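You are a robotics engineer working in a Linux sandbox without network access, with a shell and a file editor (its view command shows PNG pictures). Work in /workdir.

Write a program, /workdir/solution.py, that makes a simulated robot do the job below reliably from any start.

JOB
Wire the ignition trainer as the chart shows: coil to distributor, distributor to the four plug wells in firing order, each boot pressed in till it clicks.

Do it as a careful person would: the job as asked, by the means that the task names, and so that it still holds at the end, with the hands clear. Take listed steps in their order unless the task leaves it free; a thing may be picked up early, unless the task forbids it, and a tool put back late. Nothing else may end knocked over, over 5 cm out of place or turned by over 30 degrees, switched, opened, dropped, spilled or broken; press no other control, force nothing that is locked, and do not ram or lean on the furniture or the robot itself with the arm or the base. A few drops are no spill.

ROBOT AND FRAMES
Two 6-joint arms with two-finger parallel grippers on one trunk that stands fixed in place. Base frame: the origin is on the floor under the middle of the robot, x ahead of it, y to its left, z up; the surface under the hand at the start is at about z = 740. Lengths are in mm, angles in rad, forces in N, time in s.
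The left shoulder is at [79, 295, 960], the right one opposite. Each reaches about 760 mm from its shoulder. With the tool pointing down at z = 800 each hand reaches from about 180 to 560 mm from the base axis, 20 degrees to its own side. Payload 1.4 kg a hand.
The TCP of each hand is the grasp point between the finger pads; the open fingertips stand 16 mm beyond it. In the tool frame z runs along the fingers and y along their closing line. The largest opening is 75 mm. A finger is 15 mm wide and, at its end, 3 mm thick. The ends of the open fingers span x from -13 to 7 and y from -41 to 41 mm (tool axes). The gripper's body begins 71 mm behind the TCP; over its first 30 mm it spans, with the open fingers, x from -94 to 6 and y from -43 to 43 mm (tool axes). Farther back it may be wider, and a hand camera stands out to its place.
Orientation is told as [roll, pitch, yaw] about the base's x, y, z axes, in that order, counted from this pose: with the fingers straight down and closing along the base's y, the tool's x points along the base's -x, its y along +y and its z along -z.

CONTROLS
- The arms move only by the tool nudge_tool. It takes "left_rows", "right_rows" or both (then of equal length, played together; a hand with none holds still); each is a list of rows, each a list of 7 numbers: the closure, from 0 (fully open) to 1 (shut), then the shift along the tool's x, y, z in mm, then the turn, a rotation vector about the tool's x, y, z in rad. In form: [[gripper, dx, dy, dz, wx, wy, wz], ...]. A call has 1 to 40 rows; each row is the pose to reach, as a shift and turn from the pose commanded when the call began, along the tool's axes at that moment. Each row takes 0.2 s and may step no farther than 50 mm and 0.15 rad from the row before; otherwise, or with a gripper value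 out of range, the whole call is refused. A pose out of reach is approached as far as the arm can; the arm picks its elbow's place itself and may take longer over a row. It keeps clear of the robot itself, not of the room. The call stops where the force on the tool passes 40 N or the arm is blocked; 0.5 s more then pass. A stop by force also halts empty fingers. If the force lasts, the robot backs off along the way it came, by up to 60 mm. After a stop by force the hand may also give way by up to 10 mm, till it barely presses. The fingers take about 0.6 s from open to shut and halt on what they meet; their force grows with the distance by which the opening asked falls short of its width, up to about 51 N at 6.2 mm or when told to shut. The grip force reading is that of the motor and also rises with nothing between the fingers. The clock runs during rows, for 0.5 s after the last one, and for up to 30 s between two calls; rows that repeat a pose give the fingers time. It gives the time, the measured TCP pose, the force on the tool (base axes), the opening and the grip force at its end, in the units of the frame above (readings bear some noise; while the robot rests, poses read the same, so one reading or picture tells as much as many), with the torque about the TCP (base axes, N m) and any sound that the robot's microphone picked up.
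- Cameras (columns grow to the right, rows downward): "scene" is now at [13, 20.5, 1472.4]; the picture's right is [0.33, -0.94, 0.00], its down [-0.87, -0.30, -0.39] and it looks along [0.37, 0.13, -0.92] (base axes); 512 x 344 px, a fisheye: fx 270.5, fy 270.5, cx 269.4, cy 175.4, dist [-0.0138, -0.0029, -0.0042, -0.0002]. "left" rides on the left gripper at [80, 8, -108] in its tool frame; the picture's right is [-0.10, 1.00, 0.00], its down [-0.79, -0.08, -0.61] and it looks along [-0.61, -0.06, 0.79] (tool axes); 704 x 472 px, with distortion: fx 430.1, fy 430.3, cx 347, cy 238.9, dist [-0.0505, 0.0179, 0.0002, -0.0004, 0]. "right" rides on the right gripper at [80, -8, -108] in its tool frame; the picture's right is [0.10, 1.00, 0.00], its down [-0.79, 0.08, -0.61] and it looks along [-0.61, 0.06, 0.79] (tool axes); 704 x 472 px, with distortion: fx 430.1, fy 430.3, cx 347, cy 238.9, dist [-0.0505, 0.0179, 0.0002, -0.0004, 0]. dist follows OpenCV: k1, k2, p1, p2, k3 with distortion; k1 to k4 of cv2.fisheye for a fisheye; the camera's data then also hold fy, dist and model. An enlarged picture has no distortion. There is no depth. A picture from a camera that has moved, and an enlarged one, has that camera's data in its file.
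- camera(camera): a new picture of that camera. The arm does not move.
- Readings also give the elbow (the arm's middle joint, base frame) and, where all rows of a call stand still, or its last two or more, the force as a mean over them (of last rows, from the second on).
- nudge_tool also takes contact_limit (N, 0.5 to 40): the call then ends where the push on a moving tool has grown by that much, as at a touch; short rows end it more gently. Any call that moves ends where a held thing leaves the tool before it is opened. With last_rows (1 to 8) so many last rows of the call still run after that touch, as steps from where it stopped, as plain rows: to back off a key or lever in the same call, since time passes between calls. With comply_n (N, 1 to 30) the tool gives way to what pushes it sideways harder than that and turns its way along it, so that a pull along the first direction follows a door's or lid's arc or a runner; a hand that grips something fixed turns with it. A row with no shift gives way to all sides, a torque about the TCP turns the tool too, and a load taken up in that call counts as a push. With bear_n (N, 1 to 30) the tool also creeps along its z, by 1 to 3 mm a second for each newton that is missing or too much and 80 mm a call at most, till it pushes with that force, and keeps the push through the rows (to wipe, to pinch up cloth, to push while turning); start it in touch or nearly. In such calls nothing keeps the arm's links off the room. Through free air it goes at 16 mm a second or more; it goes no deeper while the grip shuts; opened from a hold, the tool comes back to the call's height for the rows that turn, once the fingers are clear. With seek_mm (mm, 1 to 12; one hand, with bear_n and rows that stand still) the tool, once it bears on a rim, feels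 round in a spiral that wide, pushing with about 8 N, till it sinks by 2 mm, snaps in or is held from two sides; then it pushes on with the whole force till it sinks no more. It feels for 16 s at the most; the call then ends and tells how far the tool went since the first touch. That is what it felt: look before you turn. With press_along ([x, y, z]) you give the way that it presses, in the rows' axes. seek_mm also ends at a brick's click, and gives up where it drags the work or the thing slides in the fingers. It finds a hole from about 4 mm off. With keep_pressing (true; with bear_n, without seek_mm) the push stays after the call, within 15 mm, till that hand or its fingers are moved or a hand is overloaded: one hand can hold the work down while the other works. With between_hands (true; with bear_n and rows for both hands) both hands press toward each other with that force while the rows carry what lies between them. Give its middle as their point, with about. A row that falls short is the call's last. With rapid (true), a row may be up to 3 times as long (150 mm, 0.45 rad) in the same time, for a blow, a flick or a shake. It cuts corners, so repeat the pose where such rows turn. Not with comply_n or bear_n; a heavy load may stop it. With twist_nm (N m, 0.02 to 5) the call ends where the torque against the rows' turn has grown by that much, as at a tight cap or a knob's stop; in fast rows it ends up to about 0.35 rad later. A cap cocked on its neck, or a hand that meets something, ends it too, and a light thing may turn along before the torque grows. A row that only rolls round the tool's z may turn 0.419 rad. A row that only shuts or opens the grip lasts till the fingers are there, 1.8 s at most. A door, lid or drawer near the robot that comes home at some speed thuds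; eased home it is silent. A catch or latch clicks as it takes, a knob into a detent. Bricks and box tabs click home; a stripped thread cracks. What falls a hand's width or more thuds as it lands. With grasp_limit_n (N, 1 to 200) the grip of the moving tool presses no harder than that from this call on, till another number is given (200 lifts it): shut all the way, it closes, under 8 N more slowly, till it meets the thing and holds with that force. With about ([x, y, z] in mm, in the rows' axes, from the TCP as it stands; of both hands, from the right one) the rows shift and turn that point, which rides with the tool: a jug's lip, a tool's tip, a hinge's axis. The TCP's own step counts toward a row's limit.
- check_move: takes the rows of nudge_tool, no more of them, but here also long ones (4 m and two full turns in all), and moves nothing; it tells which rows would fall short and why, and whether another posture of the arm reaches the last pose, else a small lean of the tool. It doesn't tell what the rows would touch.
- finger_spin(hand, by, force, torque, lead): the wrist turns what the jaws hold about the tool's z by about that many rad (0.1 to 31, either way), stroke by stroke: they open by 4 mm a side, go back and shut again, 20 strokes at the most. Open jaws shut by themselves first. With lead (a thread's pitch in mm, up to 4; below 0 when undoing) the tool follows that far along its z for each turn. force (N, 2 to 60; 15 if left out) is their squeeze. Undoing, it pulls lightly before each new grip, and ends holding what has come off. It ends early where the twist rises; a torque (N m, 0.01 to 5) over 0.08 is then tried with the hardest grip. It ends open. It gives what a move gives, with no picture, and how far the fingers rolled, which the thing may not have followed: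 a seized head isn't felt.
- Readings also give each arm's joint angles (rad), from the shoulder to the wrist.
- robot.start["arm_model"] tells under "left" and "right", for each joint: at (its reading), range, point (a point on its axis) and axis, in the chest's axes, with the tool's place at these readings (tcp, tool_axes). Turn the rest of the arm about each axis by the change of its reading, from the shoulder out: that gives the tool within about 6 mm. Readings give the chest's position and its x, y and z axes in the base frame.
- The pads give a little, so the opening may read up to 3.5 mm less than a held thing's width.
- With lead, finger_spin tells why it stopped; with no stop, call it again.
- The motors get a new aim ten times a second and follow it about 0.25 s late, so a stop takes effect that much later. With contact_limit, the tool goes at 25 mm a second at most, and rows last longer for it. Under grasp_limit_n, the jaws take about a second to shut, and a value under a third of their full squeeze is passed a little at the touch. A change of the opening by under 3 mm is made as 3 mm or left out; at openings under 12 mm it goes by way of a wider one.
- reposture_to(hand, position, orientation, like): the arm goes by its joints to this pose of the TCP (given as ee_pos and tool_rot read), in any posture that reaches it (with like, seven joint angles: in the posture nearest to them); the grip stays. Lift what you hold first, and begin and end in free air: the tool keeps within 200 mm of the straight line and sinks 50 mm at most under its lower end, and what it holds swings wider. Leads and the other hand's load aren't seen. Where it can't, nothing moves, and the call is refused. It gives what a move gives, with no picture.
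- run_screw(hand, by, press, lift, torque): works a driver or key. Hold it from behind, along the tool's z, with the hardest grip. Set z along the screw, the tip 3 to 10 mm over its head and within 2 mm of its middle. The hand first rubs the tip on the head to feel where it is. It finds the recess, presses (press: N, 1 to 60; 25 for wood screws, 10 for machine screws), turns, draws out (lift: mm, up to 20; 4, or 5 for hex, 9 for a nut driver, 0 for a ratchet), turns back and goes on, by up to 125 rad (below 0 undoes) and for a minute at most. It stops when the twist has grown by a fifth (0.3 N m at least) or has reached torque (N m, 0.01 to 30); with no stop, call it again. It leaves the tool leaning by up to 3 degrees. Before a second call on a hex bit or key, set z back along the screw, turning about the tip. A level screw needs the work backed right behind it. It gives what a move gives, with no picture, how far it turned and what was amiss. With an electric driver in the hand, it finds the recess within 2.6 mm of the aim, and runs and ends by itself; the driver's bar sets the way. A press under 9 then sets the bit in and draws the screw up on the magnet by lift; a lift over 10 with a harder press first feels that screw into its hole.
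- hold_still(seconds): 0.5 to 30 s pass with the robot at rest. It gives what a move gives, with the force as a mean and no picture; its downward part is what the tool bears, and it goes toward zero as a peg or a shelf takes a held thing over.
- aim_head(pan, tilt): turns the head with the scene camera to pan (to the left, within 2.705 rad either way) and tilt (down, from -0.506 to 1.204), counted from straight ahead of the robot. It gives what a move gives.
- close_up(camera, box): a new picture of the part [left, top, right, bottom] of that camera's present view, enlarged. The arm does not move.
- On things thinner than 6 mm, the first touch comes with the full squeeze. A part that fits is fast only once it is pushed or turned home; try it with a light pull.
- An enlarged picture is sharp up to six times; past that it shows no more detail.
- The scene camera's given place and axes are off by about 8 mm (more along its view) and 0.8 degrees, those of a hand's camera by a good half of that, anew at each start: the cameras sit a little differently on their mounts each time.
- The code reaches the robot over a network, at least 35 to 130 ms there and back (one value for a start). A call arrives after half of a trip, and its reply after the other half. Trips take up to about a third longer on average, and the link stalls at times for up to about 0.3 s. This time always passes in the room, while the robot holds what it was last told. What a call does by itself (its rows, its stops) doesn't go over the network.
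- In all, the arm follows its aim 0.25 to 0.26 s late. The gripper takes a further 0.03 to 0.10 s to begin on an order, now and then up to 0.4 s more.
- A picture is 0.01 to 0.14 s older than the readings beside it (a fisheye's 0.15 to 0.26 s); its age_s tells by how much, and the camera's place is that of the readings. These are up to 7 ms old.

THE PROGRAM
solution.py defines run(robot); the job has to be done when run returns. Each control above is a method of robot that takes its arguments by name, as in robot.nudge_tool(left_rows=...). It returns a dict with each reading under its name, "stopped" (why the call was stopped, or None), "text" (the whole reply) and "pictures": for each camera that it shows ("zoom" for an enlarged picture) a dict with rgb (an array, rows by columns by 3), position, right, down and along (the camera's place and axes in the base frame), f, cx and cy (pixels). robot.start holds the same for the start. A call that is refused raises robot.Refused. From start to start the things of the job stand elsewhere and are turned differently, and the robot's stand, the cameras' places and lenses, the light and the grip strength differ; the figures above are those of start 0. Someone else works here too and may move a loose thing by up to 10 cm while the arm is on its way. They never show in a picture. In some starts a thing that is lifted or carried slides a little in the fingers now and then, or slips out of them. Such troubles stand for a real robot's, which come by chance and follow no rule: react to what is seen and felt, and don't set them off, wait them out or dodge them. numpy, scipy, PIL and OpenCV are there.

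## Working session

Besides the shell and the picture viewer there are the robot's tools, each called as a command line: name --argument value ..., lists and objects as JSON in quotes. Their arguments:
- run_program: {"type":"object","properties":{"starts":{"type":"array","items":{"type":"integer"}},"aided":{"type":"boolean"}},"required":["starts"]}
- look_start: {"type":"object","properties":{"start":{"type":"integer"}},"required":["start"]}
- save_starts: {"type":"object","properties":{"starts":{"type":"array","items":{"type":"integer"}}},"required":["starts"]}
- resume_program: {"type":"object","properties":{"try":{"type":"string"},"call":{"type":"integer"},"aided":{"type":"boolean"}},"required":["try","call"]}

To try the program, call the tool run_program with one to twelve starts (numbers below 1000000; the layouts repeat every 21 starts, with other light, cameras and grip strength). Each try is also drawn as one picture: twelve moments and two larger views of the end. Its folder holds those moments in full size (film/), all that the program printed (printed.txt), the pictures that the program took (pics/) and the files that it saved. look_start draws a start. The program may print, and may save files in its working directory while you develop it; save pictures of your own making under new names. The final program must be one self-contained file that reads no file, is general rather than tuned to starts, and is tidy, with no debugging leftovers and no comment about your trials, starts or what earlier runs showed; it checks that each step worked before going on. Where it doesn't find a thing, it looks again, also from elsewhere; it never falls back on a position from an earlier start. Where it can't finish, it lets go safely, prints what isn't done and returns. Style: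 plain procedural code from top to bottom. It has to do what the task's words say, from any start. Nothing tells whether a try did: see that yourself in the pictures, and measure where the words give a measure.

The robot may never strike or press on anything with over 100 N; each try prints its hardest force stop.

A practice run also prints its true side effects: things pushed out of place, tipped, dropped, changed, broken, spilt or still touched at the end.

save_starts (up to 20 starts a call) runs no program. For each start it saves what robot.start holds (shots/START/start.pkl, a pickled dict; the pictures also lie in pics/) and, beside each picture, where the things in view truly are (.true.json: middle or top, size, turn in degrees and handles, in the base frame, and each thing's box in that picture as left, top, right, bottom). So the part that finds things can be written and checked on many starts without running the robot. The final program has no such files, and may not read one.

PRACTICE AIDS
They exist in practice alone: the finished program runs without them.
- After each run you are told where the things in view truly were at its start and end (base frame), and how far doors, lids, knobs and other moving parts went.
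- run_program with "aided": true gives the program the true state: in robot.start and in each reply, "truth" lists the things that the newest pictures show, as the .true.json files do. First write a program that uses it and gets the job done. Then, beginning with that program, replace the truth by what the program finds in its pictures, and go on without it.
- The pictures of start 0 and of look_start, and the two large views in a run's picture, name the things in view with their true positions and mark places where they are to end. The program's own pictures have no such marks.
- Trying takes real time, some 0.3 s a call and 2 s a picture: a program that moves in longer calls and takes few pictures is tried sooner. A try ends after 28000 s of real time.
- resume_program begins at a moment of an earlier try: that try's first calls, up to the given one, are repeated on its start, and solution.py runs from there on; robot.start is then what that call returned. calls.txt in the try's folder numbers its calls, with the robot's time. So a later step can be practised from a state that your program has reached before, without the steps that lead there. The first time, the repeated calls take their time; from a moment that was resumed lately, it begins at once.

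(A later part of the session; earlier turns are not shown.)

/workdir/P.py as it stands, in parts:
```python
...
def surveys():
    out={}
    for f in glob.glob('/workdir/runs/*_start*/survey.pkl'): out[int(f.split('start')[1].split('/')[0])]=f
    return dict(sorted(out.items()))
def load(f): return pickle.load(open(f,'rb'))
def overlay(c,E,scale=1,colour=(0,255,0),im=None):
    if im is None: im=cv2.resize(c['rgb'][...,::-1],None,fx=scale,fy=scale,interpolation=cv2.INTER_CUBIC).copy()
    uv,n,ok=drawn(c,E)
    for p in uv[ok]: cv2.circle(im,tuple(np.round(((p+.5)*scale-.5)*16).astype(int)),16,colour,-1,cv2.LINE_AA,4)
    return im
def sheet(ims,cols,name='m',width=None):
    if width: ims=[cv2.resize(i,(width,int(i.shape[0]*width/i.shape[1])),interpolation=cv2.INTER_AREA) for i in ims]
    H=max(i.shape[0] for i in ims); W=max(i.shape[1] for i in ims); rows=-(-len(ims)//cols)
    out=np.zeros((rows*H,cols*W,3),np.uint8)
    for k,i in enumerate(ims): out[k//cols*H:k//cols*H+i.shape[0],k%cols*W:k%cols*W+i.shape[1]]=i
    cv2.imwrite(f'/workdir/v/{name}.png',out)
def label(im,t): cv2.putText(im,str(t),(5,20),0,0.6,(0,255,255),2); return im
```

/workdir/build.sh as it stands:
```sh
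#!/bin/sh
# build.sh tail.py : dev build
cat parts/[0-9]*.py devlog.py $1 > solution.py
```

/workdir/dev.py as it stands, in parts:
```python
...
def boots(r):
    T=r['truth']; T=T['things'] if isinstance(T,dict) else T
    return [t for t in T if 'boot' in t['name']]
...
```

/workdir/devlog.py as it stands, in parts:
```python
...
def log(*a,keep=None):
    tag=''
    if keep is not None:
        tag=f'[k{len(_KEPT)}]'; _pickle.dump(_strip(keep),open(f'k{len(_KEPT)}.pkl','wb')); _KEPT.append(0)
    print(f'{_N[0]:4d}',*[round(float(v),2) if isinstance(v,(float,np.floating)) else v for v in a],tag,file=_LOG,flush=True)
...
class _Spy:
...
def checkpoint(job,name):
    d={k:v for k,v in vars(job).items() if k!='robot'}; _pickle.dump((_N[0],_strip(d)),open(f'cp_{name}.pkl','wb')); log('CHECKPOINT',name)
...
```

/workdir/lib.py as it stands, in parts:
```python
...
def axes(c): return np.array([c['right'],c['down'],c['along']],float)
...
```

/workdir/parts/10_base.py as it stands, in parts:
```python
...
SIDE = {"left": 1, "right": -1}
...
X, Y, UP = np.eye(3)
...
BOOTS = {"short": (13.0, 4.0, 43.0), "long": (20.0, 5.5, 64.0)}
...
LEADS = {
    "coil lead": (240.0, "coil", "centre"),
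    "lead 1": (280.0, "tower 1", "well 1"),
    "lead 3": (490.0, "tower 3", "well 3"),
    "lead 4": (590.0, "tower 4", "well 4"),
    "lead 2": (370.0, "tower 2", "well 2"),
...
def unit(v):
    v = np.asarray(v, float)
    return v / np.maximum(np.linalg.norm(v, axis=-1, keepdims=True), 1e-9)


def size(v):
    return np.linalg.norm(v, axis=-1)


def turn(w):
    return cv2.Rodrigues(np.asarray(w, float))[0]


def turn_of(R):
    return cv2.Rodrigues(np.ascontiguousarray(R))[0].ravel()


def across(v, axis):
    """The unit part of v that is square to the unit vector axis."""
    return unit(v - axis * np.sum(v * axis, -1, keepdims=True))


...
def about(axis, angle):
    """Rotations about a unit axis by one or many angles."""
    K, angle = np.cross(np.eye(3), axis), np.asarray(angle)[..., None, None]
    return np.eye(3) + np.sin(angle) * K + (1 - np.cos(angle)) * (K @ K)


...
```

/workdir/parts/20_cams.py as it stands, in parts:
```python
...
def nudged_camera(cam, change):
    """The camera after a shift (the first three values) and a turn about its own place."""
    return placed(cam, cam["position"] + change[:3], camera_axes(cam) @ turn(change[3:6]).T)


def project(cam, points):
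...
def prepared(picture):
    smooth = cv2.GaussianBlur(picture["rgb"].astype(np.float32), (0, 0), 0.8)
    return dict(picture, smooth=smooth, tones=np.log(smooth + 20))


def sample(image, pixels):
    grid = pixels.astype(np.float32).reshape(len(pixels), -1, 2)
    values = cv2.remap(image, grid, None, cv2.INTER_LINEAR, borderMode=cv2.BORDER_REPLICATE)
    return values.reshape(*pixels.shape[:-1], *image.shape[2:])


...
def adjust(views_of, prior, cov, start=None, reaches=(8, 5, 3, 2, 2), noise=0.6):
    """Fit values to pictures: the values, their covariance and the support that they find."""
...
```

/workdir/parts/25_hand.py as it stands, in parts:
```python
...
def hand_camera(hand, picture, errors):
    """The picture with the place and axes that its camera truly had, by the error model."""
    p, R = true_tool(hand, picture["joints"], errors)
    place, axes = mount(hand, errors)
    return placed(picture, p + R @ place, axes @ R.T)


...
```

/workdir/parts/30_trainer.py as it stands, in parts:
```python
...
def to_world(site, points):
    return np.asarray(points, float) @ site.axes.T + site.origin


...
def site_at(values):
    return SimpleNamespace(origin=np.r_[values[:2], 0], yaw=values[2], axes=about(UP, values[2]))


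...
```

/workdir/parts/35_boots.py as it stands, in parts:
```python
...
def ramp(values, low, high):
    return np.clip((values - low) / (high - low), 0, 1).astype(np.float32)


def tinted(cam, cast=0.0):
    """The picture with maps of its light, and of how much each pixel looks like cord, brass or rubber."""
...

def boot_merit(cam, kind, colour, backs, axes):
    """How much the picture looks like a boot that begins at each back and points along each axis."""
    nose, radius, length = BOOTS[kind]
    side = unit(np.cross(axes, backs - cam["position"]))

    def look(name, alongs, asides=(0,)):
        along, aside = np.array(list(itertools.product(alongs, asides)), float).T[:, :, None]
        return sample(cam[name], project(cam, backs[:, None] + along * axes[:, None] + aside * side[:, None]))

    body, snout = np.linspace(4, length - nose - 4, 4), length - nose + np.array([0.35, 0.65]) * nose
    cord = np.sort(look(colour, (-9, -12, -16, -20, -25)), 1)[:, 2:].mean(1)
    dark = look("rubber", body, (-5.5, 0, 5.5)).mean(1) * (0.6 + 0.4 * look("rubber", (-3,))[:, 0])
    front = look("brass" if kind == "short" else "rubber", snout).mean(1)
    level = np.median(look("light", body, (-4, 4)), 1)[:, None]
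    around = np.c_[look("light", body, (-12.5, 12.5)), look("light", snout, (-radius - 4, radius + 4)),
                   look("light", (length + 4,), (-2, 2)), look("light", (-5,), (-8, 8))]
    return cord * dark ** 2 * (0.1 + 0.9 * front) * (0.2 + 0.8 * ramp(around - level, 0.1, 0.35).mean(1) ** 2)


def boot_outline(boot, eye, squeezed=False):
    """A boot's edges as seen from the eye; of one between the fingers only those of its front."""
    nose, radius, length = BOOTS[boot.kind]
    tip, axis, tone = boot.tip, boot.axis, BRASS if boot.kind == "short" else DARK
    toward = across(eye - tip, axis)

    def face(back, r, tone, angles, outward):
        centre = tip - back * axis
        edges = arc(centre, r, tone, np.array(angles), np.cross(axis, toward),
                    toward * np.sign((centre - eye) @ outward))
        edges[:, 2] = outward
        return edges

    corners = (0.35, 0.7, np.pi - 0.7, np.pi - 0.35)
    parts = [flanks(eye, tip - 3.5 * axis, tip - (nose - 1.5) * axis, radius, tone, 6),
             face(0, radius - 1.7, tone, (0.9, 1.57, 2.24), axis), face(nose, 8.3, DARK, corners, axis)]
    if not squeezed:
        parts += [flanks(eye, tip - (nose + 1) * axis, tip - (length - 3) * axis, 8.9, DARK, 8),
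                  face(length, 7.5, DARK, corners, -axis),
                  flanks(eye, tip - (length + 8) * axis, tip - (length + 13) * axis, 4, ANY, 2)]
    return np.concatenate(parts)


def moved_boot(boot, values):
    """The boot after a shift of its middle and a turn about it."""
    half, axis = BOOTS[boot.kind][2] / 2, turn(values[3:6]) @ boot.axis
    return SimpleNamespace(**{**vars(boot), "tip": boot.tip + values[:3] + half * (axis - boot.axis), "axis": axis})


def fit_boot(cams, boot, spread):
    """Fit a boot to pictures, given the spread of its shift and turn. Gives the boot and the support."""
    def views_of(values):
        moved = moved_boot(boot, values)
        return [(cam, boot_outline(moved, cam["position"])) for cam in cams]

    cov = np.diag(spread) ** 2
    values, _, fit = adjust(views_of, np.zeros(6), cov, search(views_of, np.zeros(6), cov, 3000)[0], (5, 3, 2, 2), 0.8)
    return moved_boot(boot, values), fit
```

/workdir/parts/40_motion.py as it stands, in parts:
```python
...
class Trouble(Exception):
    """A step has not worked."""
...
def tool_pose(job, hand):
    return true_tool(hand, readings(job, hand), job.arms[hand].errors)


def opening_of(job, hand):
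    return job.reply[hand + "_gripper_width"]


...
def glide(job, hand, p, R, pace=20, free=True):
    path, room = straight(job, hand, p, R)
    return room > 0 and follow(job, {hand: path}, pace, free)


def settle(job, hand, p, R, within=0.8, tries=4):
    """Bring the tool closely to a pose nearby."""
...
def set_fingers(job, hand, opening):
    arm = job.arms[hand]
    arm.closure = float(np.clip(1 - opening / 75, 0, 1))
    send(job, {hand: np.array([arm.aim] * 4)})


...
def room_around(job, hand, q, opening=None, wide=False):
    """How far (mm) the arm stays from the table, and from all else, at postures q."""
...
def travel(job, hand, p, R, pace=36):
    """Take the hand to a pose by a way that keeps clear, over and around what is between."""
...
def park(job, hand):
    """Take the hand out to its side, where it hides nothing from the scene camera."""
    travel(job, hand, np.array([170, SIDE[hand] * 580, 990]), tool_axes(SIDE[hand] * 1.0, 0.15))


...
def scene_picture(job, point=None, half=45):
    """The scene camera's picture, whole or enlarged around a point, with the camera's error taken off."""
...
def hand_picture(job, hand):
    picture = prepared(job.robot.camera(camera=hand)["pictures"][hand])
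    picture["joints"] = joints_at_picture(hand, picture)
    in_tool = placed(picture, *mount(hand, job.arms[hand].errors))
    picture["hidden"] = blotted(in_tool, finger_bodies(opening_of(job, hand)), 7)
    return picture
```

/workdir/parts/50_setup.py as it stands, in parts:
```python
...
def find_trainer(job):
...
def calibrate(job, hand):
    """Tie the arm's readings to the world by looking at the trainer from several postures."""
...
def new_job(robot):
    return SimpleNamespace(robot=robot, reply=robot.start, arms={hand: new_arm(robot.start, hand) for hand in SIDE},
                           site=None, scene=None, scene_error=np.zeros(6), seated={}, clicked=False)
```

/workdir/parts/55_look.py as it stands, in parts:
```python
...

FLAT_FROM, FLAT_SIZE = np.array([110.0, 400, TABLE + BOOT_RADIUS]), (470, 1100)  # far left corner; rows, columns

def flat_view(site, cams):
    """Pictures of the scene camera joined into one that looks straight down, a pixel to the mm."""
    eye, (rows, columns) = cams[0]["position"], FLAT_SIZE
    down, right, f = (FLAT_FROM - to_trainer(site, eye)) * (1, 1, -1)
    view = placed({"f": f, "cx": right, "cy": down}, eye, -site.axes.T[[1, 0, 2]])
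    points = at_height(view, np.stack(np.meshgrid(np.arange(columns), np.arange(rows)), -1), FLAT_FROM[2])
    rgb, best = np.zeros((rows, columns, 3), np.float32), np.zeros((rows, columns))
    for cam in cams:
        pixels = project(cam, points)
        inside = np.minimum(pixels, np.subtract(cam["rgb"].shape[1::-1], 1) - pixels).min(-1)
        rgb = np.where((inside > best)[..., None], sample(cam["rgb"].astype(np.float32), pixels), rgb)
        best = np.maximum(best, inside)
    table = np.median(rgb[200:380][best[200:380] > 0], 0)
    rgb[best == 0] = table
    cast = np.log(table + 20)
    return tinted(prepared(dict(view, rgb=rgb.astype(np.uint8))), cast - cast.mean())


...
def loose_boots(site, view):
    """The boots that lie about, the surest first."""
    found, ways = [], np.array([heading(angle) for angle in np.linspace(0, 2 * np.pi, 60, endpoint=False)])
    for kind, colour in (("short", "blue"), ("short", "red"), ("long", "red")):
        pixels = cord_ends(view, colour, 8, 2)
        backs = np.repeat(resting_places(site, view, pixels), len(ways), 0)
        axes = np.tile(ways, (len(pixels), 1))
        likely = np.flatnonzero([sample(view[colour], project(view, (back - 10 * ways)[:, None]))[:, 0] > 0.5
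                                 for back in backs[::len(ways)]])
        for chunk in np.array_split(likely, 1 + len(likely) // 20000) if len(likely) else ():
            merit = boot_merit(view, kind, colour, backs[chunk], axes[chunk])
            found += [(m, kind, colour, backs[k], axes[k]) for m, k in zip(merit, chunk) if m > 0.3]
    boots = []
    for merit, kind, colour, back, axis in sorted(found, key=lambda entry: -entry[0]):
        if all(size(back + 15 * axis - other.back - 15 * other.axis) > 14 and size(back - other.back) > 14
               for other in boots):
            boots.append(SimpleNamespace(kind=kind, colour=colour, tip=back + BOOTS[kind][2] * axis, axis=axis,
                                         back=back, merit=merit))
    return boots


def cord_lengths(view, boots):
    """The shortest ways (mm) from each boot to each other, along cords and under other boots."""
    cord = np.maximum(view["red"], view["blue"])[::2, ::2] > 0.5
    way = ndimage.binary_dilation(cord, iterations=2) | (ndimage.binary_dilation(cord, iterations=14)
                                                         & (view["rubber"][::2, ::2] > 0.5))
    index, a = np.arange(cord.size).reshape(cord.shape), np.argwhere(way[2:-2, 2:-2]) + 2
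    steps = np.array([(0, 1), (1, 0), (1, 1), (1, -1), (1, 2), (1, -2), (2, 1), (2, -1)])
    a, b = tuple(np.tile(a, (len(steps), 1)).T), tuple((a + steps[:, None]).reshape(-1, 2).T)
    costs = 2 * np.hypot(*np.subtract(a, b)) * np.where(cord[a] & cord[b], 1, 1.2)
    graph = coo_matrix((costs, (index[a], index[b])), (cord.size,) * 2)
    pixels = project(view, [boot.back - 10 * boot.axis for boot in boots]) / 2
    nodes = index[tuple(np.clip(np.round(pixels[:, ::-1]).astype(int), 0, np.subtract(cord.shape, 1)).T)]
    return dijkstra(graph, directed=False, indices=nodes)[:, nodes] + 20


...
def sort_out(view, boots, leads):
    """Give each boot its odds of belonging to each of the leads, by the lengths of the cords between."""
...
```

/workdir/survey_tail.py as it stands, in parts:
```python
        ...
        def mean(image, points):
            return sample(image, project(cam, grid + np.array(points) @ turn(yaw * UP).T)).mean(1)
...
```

```bash
cd /workdir && python - <<'E'
s=open('parts/55_look.py').read()
a=s.index("    boots = []\n    for merit, kind"); b=s.index("def cord_lengths")
s=s[:a]+'''    boots, taken = [], np.zeros((1, 3))
    for merit, kind, colour, back, axis in sorted(found, key=lambda entry: -entry[0]):
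        if np.mean(size(back + np.array([[0], [10], [20]]) * axis - taken[:, None]).min(0) < 11) < 0.5:
            boot = SimpleNamespace(kind=kind, colour=colour, tip=back + BOOTS[kind][2] * axis, axis=axis)
            boot, fit = fit_boot([view], boot, (3, 3, 0.1, 0.01, 0.01, 0.1))
            boot.back, boot.merit = boot.tip - BOOTS[kind][2] * boot.axis, merit * min(0.3 + fit, 1)
            boots.append(boot)
            taken = np.vstack([taken, np.linspace(boot.back, boot.tip, 12)])
    return boots


'''+s[b:]
s=s.replace("indices=nodes)[:, nodes] + 20","indices=nodes)[:, nodes] / 1.02 + 20")
open('parts/55_look.py','w').write(s)
E
python s11.py 0 2 4 6 7 19 1 3 5 8 11 13 16
```

```text
0 l1.00/1:11.0=1 l1.00/1:20.8=2 s0.98/2:d1.0=0 s0.94/1:20.9=2 s0.93/1:d1.0=0 l0.92/1:31.0=3 l0.91/1:40.8=4 s0.82/1:11.0=1 s0.80/1:31.0=3 s0.76/2:41.0=4 l0.26/5:d0.0=2 2.3
2 s1.00/1:d1.0=0 s1.00/1:d1.0=0 l1.00/0:11.0=1 l1.00/1:21.0=2 l1.00/1:31.0=3 s0.96/1:40.7=4 s0.95/0:11.0=1 s0.94/1:21.0=2 l0.92/0:41.0=4 s0.84/1:30.7=3 2.6
4 l0.99/3:11.0=1 l0.85/13:41.0=4 l0.95/2:20.7=2 s0.93/1:11.0=1 s0.93/3:d1.0=0 l0.92/1:30.7=3 s0.91/6:d1.0=0 s0.91/4:21.0=2 s0.85/6:31.0=3 s0.68/7:41.0=4 l0.46/14:d0.0=3 l0.35/13:d0.0=2 l0.28/13:d0.0=1 3.5
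6 l1.00/7:30.5=3 s0.99/1:d1.0=0 s0.98/3:d1.0=0 s0.97/2:10.9=1 s0.95/1:31.0=3 l0.92/9:20.7=2 s0.91/2:20.7=2 l0.84/17:40.9=4 l0.80/7:10.5=1 s0.67/4:40.9=4 l0.25/59:d0.0=0 s0.28/107:d0.0=1 4.2
7 s1.00/0:d1.0=0 s1.00/1:d1.0=0 l0.99/1:41.0=4 l0.98/0:10.9=1 s0.97/1:20.9=2 l0.94/1:30.9=3 l0.93/6:20.9=2 s0.86/0:30.7=3 s0.82/0:10.9=1 s0.82/0:40.8=4 l0.29/14:10.0=4 2.8
19 l1.00/2:10.7=1 s1.00/1:21.0=2 s1.00/1:d1.0=0 s0.95/1:31.0=3 s0.89/3:d1.0=0 l0.86/2:30.9=3 s0.80/0:11.0=1 l0.77/7:21.0=2 s0.76/2:40.9=4 l0.61/12:40.9=4 l0.30/12:10.3=2 2.5
1 s1.00/0:d1.0=0 l1.00/2:11.0=1 l0.97/1:21.0=2 l0.98/1:31.0=3 l0.94/1:41.0=4 s0.94/1:21.0=2 s0.93/0:11.0=1 s0.83/2:31.0=3 s0.81/2:d1.0=0 s0.59/2:41.0=4 l0.27/5:d0.0=1 2.0
[('blue coil lead', 247), ('shortest red lead', 290), ('short red lead', 379), ('long red lead', 502), ('longest red lead', 601)]
3 s1.00/1:11.0=1 l1.00/2:11.0=1 s1.00/1:d1.0=0 l0.99/1:31.0=3 s0.99/4:21.0=2 l0.98/2:41.0=4 s0.98/4:d1.0=0 l0.94/1:21.0=2 s0.84/4:31.0=3 s0.50/6:41.0=4 l0.26/11:d0.0=3 2.0
5 l1.00/7:10.4=1 l0.99/7:20.6=2 l0.98/5:41.0=4 s0.97/2:11.0=1 s0.88/2:20.9=2 s0.87/5:d0.7=0 l0.81/6:30.7=3 s0.75/4:31.0=3 s0.72/0:d0.0=0 l0.56/5:10.6=2 s0.53/6:40.9=4 s0.31/132:d0.2=3 l0.38/12:30.0=1 l0.40/19:20.3=2 l0.32/19:d0.0=3 l0.28/25:10.0=4 2.8
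8 l1.00/1:10.6=1 s0.99/0:d1.0=0 s0.98/0:20.5=2 s0.98/0:d1.0=0 s0.97/0:30.5=3 l0.76/4:30.5=3 l0.96/12:20.6=2 l0.92/1:40.7=4 s0.78/1:40.7=4 s0.57/0:10.9=1 l0.35/19:40.2=3 l0.25/13:d0.0=2 l0.27/12:d0.0=3 3.4
11 l0.97/1:31.0=3 s0.99/0:11.0=1 s0.99/0:d1.0=0 s0.98/1:d1.0=0 l0.98/2:20.7=2 l0.96/2:11.0=1 s0.90/0:21.0=2 s0.88/1:41.0=4 l0.87/1:41.0=4 s0.75/1:31.0=3 l0.35/19:20.3=2 2.7
13 s0.95/1:d1.0=0 l1.00/0:21.0=2 l1.00/1:41.0=4 l0.99/1:11.0=1 l0.99/1:30.9=3 s0.98/0:11.0=1 s0.97/1:21.0=2 s0.95/2:d1.0=0 s0.81/1:30.9=3 s0.69/1:40.9=4 1.8
[('blue coil lead', 250), ('shortest red lead', 291), ('short red lead', 380), ('long red lead', 505), ('longest red lead', 604)]
16 s0.97/0:d1.0=0 s0.99/0:11.0=1 l0.99/1:11.0=1 l0.95/1:41.0=4 l0.94/1:31.0=3 s0.94/2:d1.0=0 s0.89/1:31.0=3 s0.85/2:21.0=2 l0.81/7:20.7=2 s0.82/1:41.0=4 l0.44/2:30.0=2 l0.27/2:20.2=2 3.2
```

```bash
cd /workdir && sed -i 's|\[:, nodes\] / 1.02 + 20|[:, nodes] / 1.025 + 11|' parts/55_look.py && cat > s13.py <<'E'
from P import *
ims=[]
for s in (4,6,19,8,5,7):
    d=load(surveys()[s]); v=load(f'v/site{s}.pkl'); cams=[nudged_camera(prepared(c),v[3:]) for c in d['leads']]; site=site_at(v)
    view=flat_view(site,cams); boots=loose_boots(site,view); sort_out(view,boots,list(LEADS))
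    im=cv2.resize(view['rgb'][...,::-1],None,fx=2,fy=2,interpolation=cv2.INTER_CUBIC)
    for b in boots:
        overlay(view,boot_outline(b,view['position']),2,(0,255,0) if b.merit>.5 else (255,0,255),im)
    print(s,[f"{b.kind[0]}{b.merit:.1f}:{max(b.odds,key=b.odds.get)[-1]}{max(b.odds.values()):.1f}" for b in boots])
    ims.append(label(im[280:760,1300:1960].copy(),s))
sheet(ims,3,width=600)
E
python s13.py
```

```text
4 ['l1.0:11.0', 'l0.9:41.0', 'l1.0:20.6', 's0.9:11.0', 's0.9:d1.0', 'l0.9:30.6', 's0.9:d1.0', 's0.9:21.0', 's0.9:31.0', 's0.7:41.0', 'l0.5:d0.0', 'l0.4:d0.0', 'l0.3:d0.0']
6 ['l1.0:30.5', 's1.0:d1.0', 's1.0:d1.0', 's1.0:11.0', 's0.9:31.0', 'l0.9:20.9', 's0.9:20.9', 'l0.8:41.0', 'l0.8:10.5', 's0.7:41.0', 'l0.3:d0.0', 's0.3:d0.0']
19 ['l1.0:10.9', 's1.0:21.0', 's1.0:d1.0', 's1.0:31.0', 's0.9:d1.0', 'l0.9:31.0', 's0.8:11.0', 'l0.8:21.0', 's0.8:41.0', 'l0.6:41.0', 'l0.3:10.1']
8 ['l1.0:11.0', 's1.0:d1.0', 's1.0:21.0', 's1.0:d1.0', 's1.0:31.0', 'l0.8:31.0', 'l1.0:21.0', 'l0.9:41.0', 's0.8:41.0', 's0.6:11.0', 'l0.4:40.0', 'l0.3:d0.0', 'l0.3:d0.0']
5 ['l1.0:10.6', 'l1.0:20.6', 'l1.0:41.0', 's1.0:11.0', 's0.9:20.9', 's0.9:d0.7', 'l0.8:30.6', 's0.7:31.0', 's0.7:40.1', 'l0.6:10.4', 's0.5:40.9', 's0.3:d0.2', 'l0.4:30.0', 'l0.4:20.3', 'l0.3:d0.0', 'l0.3:10.0']
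7 ['s1.0:d1.0', 's1.0:d1.0', 'l1.0:41.0', 'l1.0:11.0', 's1.0:21.0', 'l0.9:31.0', 'l0.9:21.0', 's0.9:30.7', 's0.8:11.0', 's0.8:40.7', 'l0.3:10.0']
```

View /workdir/v/m.png

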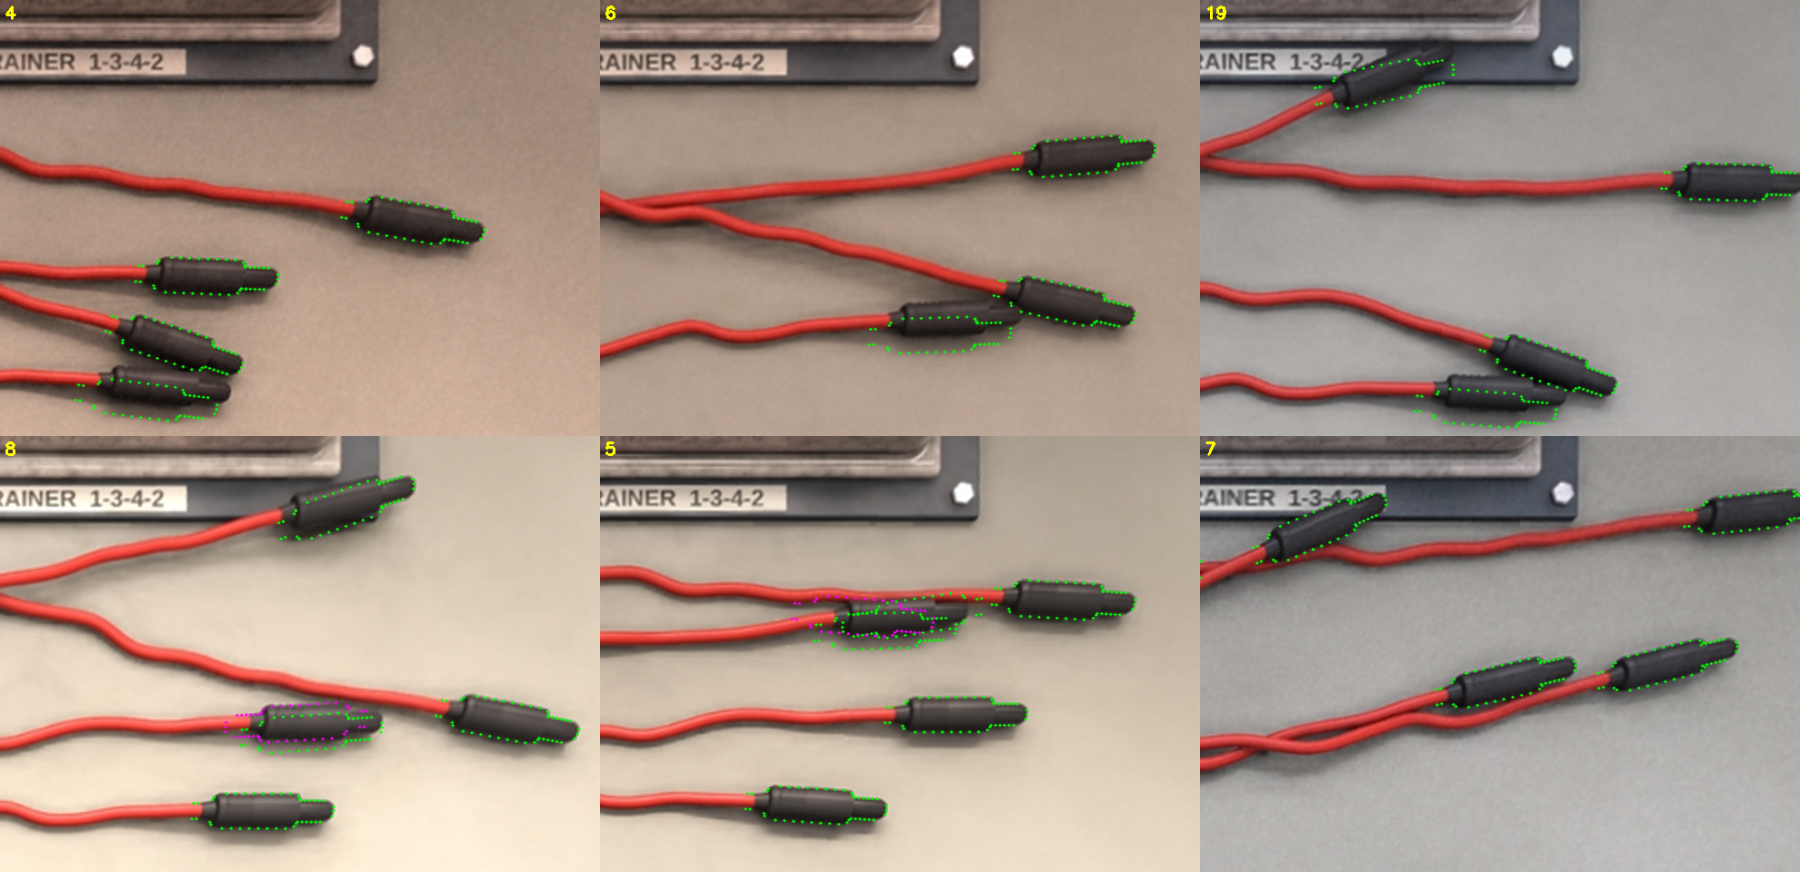

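```bash
cd /workdir && python - <<'E'
s=open('parts/35_boots.py').read()
a=s.index("def moved_boot")
s=s[:a]+'''def moved_boot(boot, values):
    """The boot, or as many as there are values, after a shift of its middle and a small turn about it."""
    half, axis = BOOTS[boot.kind][2] / 2, unit(boot.axis + np.cross(values[..., 3:], boot.axis))
    return new_boot(boot.kind, boot.colour, boot.tip + values[..., :3] + half * (axis - boot.axis), axis)


def fit_boot(cams, boot, spread):
    """Fit a boot to pictures, given the spread of its shift and turn. Its merit tells how well that went."""
    def views_of(values):
        return [(cam, boot_outline(moved_boot(boot, values), cam["position"])) for cam in cams]

    dice, best = np.random.default_rng(0), np.zeros((30, 6))
    for scale in (1.0, 0.5, 0.3, 0.15):
        draws = np.vstack([best, *(best + scale * dice.standard_normal((60, 30, 6)))])
        merit = boot_merit(cams, moved_boot(boot, draws * spread)) - 0.004 * np.sum(draws ** 2, 1)
        best = draws[np.argsort(-merit)[:30]]
    reach = np.clip(1.6 * cams[0]["f"] / ((boot.tip - cams[0]["position"]) @ cams[0]["along"]), 2, 6)
    values, _, fit = adjust(views_of, np.zeros(6), np.diag(spread) ** 2, best[0] * spread, (reach, reach, 2, 2), 0.8)
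    boot = moved_boot(boot, values)
    boot.merit = np.sqrt(max(merit.max(), 0) * fit)
    return boot
'''
a=s.index("def boot_merit"); b=s.index("def boot_outline")
s=s[:a]+'''def new_boot(kind, colour, tip, axis):
    """A boot; its axis runs from its back, where the cord enters, to its tip."""
    return SimpleNamespace(kind=kind, colour=colour, tip=tip, axis=axis, back=tip - BOOTS[kind][2] * axis)


def boot_merit(cams, boots):
    """How much the pictures look like each of many boots, from 0 to 1."""
    def look(name, alongs, asides=(0,)):
        along, aside = np.array(list(itertools.product(alongs, asides)), float).T[:, :, None]
        places = boots.back[:, None] + along * boots.axis[:, None] + aside * side[:, None]
        return sample(cam[name], project(cam, places))

    nose, radius, length = BOOTS[boots.kind]
    body, snout = np.linspace(3, length - nose - 3, 4), length - nose + np.array([0.3, 0.7]) * nose
    merit = 1.0
    for cam in cams:
        side = unit(np.cross(boots.axis, boots.back - cam["position"]))
        cord = np.sort(look(boots.colour, (-9, -13, -18, -23), (-1.5, 1.5)), 1)[:, 3:].mean(1)
        dark = np.c_[look("rubber", body, (-7, 0, 7)), look("rubber", (-3.5,), (-2, 2))].mean(1)
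        front = look("brass" if boots.kind == "short" else "rubber", snout, (2 - radius, radius - 2)).mean(1)
        level = np.median(look("light", body, (-4, 4)), 1)[:, None]
        around = np.c_[look("light", body, (-11, 11)), look("light", snout, (-radius - 3, radius + 3)),
                       look("light", (length + 3,), (-2, 2)), look("light", (-5,), (-8, 8))]
        around = ramp(around - level, 0.1, 0.5).mean(1)
        merit = merit * (0.05 + 0.95 * cord) * dark ** 2 * (0.1 + 0.9 * front) * (0.2 + 0.8 * around)
    return merit ** (1 / len(cams))


'''+s[b:]
open('parts/35_boots.py','w').write(s)
s=open('parts/55_look.py').read()
a=s.index("            merit = boot_merit(view"); b=s.index("def cord_lengths")
s=s[:a]+'''            tips = backs[chunk] + BOOTS[kind][2] * axes[chunk]
            merit = boot_merit([view], new_boot(kind, colour, tips, axes[chunk]))
            found += [(m, new_boot(kind, colour, *pose)) for m, *pose in zip(merit, tips, axes[chunk]) if m > 0.25]
    boots, taken = [], np.zeros((1, 1, 3))
    for _, boot in sorted(found, key=lambda entry: -entry[0]):
        if np.mean(size(np.linspace(boot.back, boot.tip, 6) - taken).min(0) < 12) < 0.5:
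            boots.append(fit_boot([view], boot, np.array([2, 2, 0.1, 0.01, 0.01, 0.07])))
            taken = np.vstack([taken, np.linspace(boots[-1].back, boots[-1].tip, 12)[:, None]])
    return boots


'''+s[b:]
open('parts/55_look.py','w').write(s)
E
python s11.py 0 2 4 6 7 19 1 3 5 8 11 13 16
```

```text
0 l0.95/1:11.0=1 l0.94/1:20.9=2 l0.91/1:31.0=3 s0.87/2:21.0=2 l0.88/1:40.9=4 s0.89/1:31.0=3 s0.82/1:d1.0=0 s0.83/1:d1.0=0 s0.79/0:11.0=1 s0.82/2:41.0=4 2.7
2 l0.93/0:11.0=1 l0.96/1:31.0=3 l0.93/1:21.0=2 l0.96/0:41.0=4 s0.83/1:d1.0=0 s0.81/1:d1.0=0 s0.90/1:40.7=4 s0.81/1:21.0=2 s0.78/0:11.0=1 s0.82/1:30.7=3 2.0
4 l0.76/8:20.7=2 l0.77/5:11.0=1 s0.89/4:21.0=2 l0.69/3:30.7=3 s0.78/6:31.0=3 s0.74/3:d1.0=0 s0.77/6:d1.0=0 l0.59/7:41.0=4 s0.75/1:11.0=1 s0.80/7:41.0=4 2.6
6 l0.90/7:30.5=3 s0.85/3:d1.0=0 l0.79/8:10.5=1 s0.88/1:31.0=3 l0.77/7:41.0=4 l0.87/9:20.9=2 s0.78/1:d1.0=0 s0.76/2:20.9=2 s0.82/2:11.0=1 s0.83/4:41.0=4 l0.41/59:d0.0=0 s0.35/108:d0.0=1 l0.29/88:d0.0=0 l0.36/93:d0.0=0 l0.26/83:d0.0=2 3.0
7 l0.91/0:11.0=1 l0.82/6:21.0=2 l0.89/1:31.0=3 s0.80/0:d1.0=0 l0.95/1:41.0=4 s0.83/1:d1.0=0 s0.87/0:30.7=3 s0.87/0:40.7=4 s0.85/0:21.0=2 s0.76/0:11.0=1 2.4
19 l0.91/2:11.0=1 s0.89/1:d1.0=0 l0.76/3:31.0=3 l0.65/8:21.0=2 l0.68/5:41.0=4 s0.82/2:31.0=3 s0.73/3:d1.0=0 s0.91/2:21.0=2 s0.65/1:11.0=1 s0.82/3:41.0=4 s0.36/114:d0.0=3 4.0
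1 l0.84/2:11.0=1 l0.91/1:31.0=3 l0.70/2:21.0=2 s0.72/0:d1.0=0 l0.83/1:41.0=4 s0.75/2:d1.0=0 s0.76/0:11.0=1 s0.85/2:31.0=3 s0.83/1:21.0=2 s0.70/2:41.0=4 s0.38/173:d0.0=3 s0.34/182:d0.0=3 l0.30/130:d0.0=2 3.5
[('blue coil lead', 237), ('shortest red lead', 280), ('short red lead', 368), ('long red lead', 490), ('longest red lead', 589)]
3 l0.80/4:11.0=1 l0.79/3:21.0=2 l0.87/1:31.0=3 s0.81/4:d1.0=0 l0.86/2:41.0=4 s0.82/4:21.0=2 s0.75/2:d1.0=0 s0.77/1:11.0=1 s0.83/4:31.0=3 s0.78/6:41.0=4 s0.31/153:d0.0=3 2.6
5 l0.80/8:11.0=1 l0.61/4:20.9=2 s0.82/1:20.9=2 s0.81/4:d0.6=0 l0.63/2:30.9=3 l0.61/1:41.0=4 s0.46/128:d0.3=3 s0.58/9:30.9=3 s0.68/3:11.0=1 s0.73/5:40.9=4 s0.61/1:20.0=0 3.7
8 l0.69/1:11.0=1 l0.65/2:31.0=3 s0.78/0:d1.0=0 s0.80/0:31.0=3 l0.58/6:41.0=4 l0.68/13:20.5=2 s0.68/0:21.0=2 s0.73/0:d1.0=0 s0.72/0:41.0=4 s0.00/157:d0.0=4 s0.63/0:11.0=1 s0.18/153:d0.0=1 l0.64/12:20.5=2 4.5
11 l0.94/1:41.0=4 l0.90/2:11.0=1 l0.79/1:31.0=3 s0.85/0:d1.0=0 l0.84/2:21.0=2 s0.90/0:21.0=2 s0.83/0:11.0=1 s0.79/1:d1.0=0 s0.83/1:41.0=4 s0.87/1:31.0=3 2.6
13 l0.95/1:11.0=1 l0.80/1:21.0=2 l0.75/2:31.0=3 s0.82/1:d1.0=0 l0.92/1:41.0=4 s0.82/1:21.0=2 s0.75/0:d1.0=0 s0.79/0:11.0=1 s0.85/1:31.0=3 s0.80/1:41.0=4 2.4
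[('blue coil lead', 241), ('shortest red lead', 281), ('short red lead', 369), ('long red lead', 491), ('longest red lead', 592)]
16 l0.95/1:31.0=3 l0.92/0:11.0=1 l0.96/1:41.0=4 l0.75/1:21.0=2 s0.93/1:31.0=3 s0.74/0:d1.0=0 s0.84/2:d1.0=0 s0.78/0:11.0=1 s0.66/1:21.0=2 s0.82/1:41.0=4 3.4
```

```bash
cd /workdir && sed -i 's/(470, 1100)  # far left/(392, 1100)  # far left/; s/rgb\[200:380\]\[best\[200:380\] > 0\]/rgb[200:][best[200:] > 0]/' parts/55_look.py && cat >> parts/55_look.py <<'E'


def survey(job, leads):
    """A flat view of the table with the hands out of the way, and the loose boots in it."""
    for hand in SIDE:
        park(job, hand)
    scene_picture(job)
    view = flat_view(job.site, [scene_picture(job, to_world(job.site, (-130, y, 745)), 62)
                                for y in (230, -10, -250, -500)])
    boots = [boot for boot in loose_boots(job.site, view) if boot.merit > 0.3]
    if boots:
        sort_out(view, boots, leads)
    log("survey", [f"{b.kind[0]}{b.merit:.1f}:{max(b.odds,key=b.odds.get)[-1]}{max(b.odds.values()):.1f}" for b in boots], keep=view)
    return view, boots
E
cat > parts/60_take.py <<'E'


# ---------------------------------------------------------------- taking a boot

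GRIP_SLANT = 1.05  # between the fingers and the boot, whose tip then is in the hand camera's view
GRIP_BACK = {"short": 30.0, "long": 39.0}  # from the tip to where the fingers hold it
GRIP_DEPTH = 6.0  # of the boot's axis beyond the TCP
STAND_OFF = 65.0


def grip_pose(boot, approach, slant):
    """The tool's pose on a boot, for one or many directions (square to the boot) from which it comes."""
    z = np.cos(slant) * boot.axis + np.sin(slant) * approach
    x = np.sin(slant) * boot.axis - np.cos(slant) * approach
    return boot.tip - GRIP_BACK[boot.kind] * boot.axis - GRIP_DEPTH * z, np.stack([x, np.cross(z, x), z], -1)


def plan_grip(job, hand, boot, liked):
    """The cost, approach and slant of the best way to take a boot, near the approach that is liked."""
    swings, plans = np.linspace(-np.pi, np.pi, 36, endpoint=False), []
    approaches = about(boot.axis, swings) @ across(liked, boot.axis)
    for slant in GRIP_SLANT + np.array([0, -0.12, 0.12]):
        p, R = grip_pose(boot, approaches, slant)
        q, room = reach(job, hand, p - np.array([0, 0.5, 1])[:, None, None] * STAND_OFF * R[..., 2], R[None])
        table, other = room_around(job, hand, q, 36)
        room, table, other = room.min(0), table.min(0), other.min(0)
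        costs = (0.5 * np.abs(swings) + 2 * abs(slant - GRIP_SLANT) + 8 * np.clip(0.15 - room, 0, 1)
                 + 0.4 * np.clip(-table, 0, 99) + 0.05 * np.clip(10 - other, 0, 99))
        costs[(room < 0.03) | (table < -7) | (other < -5)] = np.inf
        plans.append((costs.min(), approaches[costs.argmin()], slant))
    return min(plans, key=lambda plan: plan[0])


def boot_picture(job, hand):
    return tinted(hand_camera(hand, hand_picture(job, hand), job.arms[hand].errors))


def close_on(job, hand, boot, approach, slant):
    """Go in from the stand-off and shut the fingers on the boot."""
    p, R = grip_pose(boot, across(approach, boot.axis), slant)
    settle(job, hand, p - 26 * R[:, 2], R, 1.5, 2)
    glide(job, hand, p, R, 8, free=False)
    at, axes = tool_pose(job, hand)
    log("at grip", (at - p) @ R, turn_of(R.T @ axes))
    set_fingers(job, hand, 0)
    log("opening", opening_of(job, hand), job.reply[hand + "_finger_force"])
    if not 6 < opening_of(job, hand) < 19:
        set_fingers(job, hand, 36)
        glide(job, hand, p - STAND_OFF * R[:, 2], R)
        raise Trouble(f"the {hand} hand has missed a boot")
    tip, axis = (boot.tip - at) @ axes, boot.axis @ axes
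    job.arms[hand].held = new_boot(boot.kind, boot.colour, tip * (1, 0, 1), unit(axis * (1, 0, 1)))


def take_lying(job, hand, boot):
    _, approach, slant = plan_grip(job, hand, boot, -UP)
    p, R = grip_pose(boot, approach, slant)
    set_fingers(job, hand, 36)
    travel(job, hand, p - STAND_OFF * R[:, 2], R)
    cam = boot_picture(job, hand)
    seen = fit_boot([cam], boot, np.array([6, 6, 3, 0.04, 0.04, 0.08]))
    log("lying", hand, seen.merit, seen.tip - boot.tip, seen.axis, boot.axis, keep=(cam, seen))
    if seen.merit < 0.4:
        raise Trouble("a boot is no longer where it was")
    close_on(job, hand, seen, approach, slant)
    at, axes = tool_pose(job, hand)
    glide(job, hand, at + 50 * UP, axes)
E
cat > t3.py <<'E'

def main(robot):
    robot=_Spy(robot); job=new_job(robot)
    for h in SIDE: park(job,h)
    find_trainer(job)
    for h in SIDE: calibrate(job,h); park(job,h)
    checkpoint(job,'cal')
    view,boots=survey(job,list(LEADS))
    for b in boots: log(b.kind,b.colour,b.tip,[round(plan_grip(job,h,b,-UP)[0],2) for h in SIDE])
    b=max([b for b in boots if b.kind=='short'],key=lambda b:b.odds['lead 4'])
    take_lying(job,'left',b)
    checkpoint(job,'held')
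    log(keep=boot_picture(job,'left'))
E
./build.sh t3.py && python -c "import solution" && rm -f log.txt
```

```text
(no output)
```

run_program --starts '[0]' --aided true

```text
start 0: the program ran to its end; ended at 98 s after 46 calls; force stops 0; side effects: ig four a is still touched; picture: runs/018_start0/film.png
truly, at the start (base frame, mm): blue coil lead middle [303.0, 210.0, 745.0]; short boot middle [275.0, 355.0, 749.0], turned 11.0 degrees; short boot middle [331.0, 65.0, 749.0], turned -170.0 degrees; shortest red lead middle [343.0, -200.0, 745.0]; short boot middle [338.0, -33.0, 749.0], turned 3.0 degrees; long boot middle [350.0, -378.0, 749.0], turned -178.0 degrees; short red lead middle [272.0, 0.0, 747.0]; short boot middle [202.0, 198.0, 749.0], turned 13.0 degrees; long boot middle [298.0, -220.0, 749.0], turned -180.0 degrees; long red lead middle [251.0, -10.0, 744.0]; short boot middle [246.0, 262.0, 749.0], turned 2.0 degrees; long boot middle [255.0, -293.0, 749.0], turned -179.0 degrees; longest red lead middle [216.0, 82.0, 744.0]; short boot middle [220.0, 404.0, 749.0], turned 144.0 degrees; long boot middle [212.0, -251.0, 749.0], turned -1.0 degrees; wiring chart middle [676.0, 24.0, 873.0], turned -102.0 degrees
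truly, at the end (base frame, mm): blue coil lead middle [303.0, 210.0, 745.0]; short boot middle [275.0, 355.0, 749.0], turned 11.0 degrees; short boot middle [331.0, 65.0, 749.0], turned -170.0 degrees; shortest red lead middle [343.0, -200.0, 745.0]; short boot middle [338.0, -33.0, 749.0], turned 3.0 degrees; long boot middle [350.0, -378.0, 749.0], turned -178.0 degrees; short red lead middle [268.0, 2.0, 748.0]; short boot middle [203.0, 203.0, 754.0], turned 21.0 degrees; long boot middle [298.0, -219.0, 749.0], turned -176.0 degrees; long red lead middle [251.0, -10.0, 744.0]; short boot middle [246.0, 262.0, 749.0], turned 3.0 degrees; long boot middle [255.0, -293.0, 749.0], turned -179.0 degrees; longest red lead middle [217.0, 90.0, 756.0]; short boot middle [219.0, 407.0, 801.0], turned 36.0 degrees; long boot middle [212.0, -243.0, 749.0], turned 177.0 degrees; idler pulley middle [475.0, 685.0, 752.0], turned -90.0 degrees
truly, parts that move: brown kit box left front ear turns from 90 (shut) to 0 (open) degrees: -0 at the start, -0 to -0 on the way, -0 at the end
```

```bash
cd /workdir && cut -c1-220 runs/018_start0/log.txt; cat > kv.py <<'E'
from P import *
import sys
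run=glob.glob(f'/workdir/runs/{sys.argv[1]}*')[0]; ims=[]
for k in sys.argv[2:]:
    o=load(f'{run}/k{k}.pkl'); o=o if isinstance(o,(list,tuple)) else [o]
    cams=[c for c in o if isinstance(c,dict)]; rest=[c for c in o if not isinstance(c,dict)]
    for c in cams:
        im=c['rgb'][...,::-1].copy()
        for b in rest:
            if isinstance(b,np.ndarray): overlay(c,b,1,(0,255,255),im)
            elif b is not None: overlay(c,boot_outline(b,c['position']),1,(0,255,0),im)
        ims.append(label(im,k))
n=len(ims); sheet(ims,min(n,3) if n!=4 else 2,width=600 if n>2 else 704)
E
```

```text
   8 trainer [448.72 174.49   0.    -0.14   0.06   7.31   0.    -0.01   0.  ] 0.96 [k0]
  10 mount left [-0.14  4.6   4.37] 0.92 
  11 view left 0.93 [2.42 0.13 0.15] [k1]
  13 view left 0.92 [ 0.3   1.16 -0.71] [k2]
  15 view left 0.93 [-0.27  0.3  -0.03] [k3]
  15 no view left (0, -40, 820) 
  17 view left 0.85 [ 0.39 -0.75 -0.61] [k4]
  20 mount right [  1.79  -0.94 -10.53] 0.97 
  21 view right 0.97 [ 6.54 -3.76 -0.16] [k5]
  23 view right 0.92 [ 0.99 -0.43 -0.05] [k6]
  25 view right 0.9 [-0.55 -0.19  1.14] [k7]
  27 view right 0.82 [-0.32 -3.35 -0.88] [k8]
  29 view right 0.93 [-0.58  1.21  0.5 ] [k9]
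  30 CHECKPOINT cal 
  37 survey ['l0.9:11.0', 'l0.9:20.9', 's0.9:21.0', 's0.9:31.0', 'l0.9:31.0', 's0.8:d1.0', 'l0.9:40.9', 's0.8:d1.0', 's0.8:41.0', 's0.8:11.0'] [k10]
  37 long red [ 356.5  -408.43  749.04] [np.float64(inf), np.float64(0.9)] 
  37 long red [ 303.34 -250.76  749.01] [np.float64(inf), np.float64(0.9)] 
  37 short red [195.89 218.   749.  ] [np.float64(0.9), np.float64(inf)] 
  37 short red [248.85 284.59 749.01] [np.float64(0.9), np.float64(inf)] 
  37 long red [ 260.89 -323.56  749.04] [np.float64(inf), np.float64(0.9)] 
  37 short blue [337.35  44.79 749.  ] [np.float64(inf), np.float64(inf)] 
  37 long red [ 216.57 -281.74  749.01] [np.float64(inf), np.float64(1.04)] 
  37 short blue [273.92 376.43 749.02] [np.float64(0.9), np.float64(inf)] 
  37 short red [222.78 425.96 749.01] [np.float64(0.9), np.float64(inf)] 
  37 short red [340.34 -10.38 749.01] [np.float64(inf), np.float64(1.93)] 
  40 lying left 0.96 [-1.54  1.69 -0.18] [ 0.02  1.   -0.01] [0.02 1.   0.  ] [k11]
  43 at grip [ 0.73 -0.92 -3.15] [-0.  0.  0.] 
  44 opening 10.5 50.1 
  45 CHECKPOINT held 
  46 [k12]
```

```bash
cd /workdir && cat >> P.py <<'E'
def cp(run,name):
    n,d=load(glob.glob(f'/workdir/runs/{run}*/cp_{name}.pkl')[0]); return SimpleNamespace(**d)
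def log(*a,keep=None): print(*a)
E
cat > s14.py <<'E'
from P import *
job=cp('018','cal')
b=new_boot('short','blue',np.array([337.35,44.79,749]),unit([.17,-.98,0]))
p,R=grip_pose(b,-UP,1.05); print(p,R)
for d in (0,30,65):
    q,room=reach(job,'left',p-d*R[:,2],R); print(q,room,room_around(job,'left',q,36))
E
python s14.py
```

```text
[331.71  77.29 754.2 ] [[ 0.15 -0.99  0.09]
 [-0.85 -0.17 -0.49]
 [ 0.5  -0.   -0.87]]
[ 0.39  0.56  2.46 -0.18  1.13  2.19] -0.14931584456318803 (np.float64(-2.2497323912177762), np.float64(20.881439012573765))
[ 0.34  0.43  2.49 -0.05  1.12  2.14] -0.09799111344505786 (np.float64(23.772962947012502), np.float64(25.187673503232276))
[0.28 0.29 2.5  0.11 1.11 2.08] -0.033532342686652186 (np.float64(54.13277342831725), np.float64(40.214622677498255))
```

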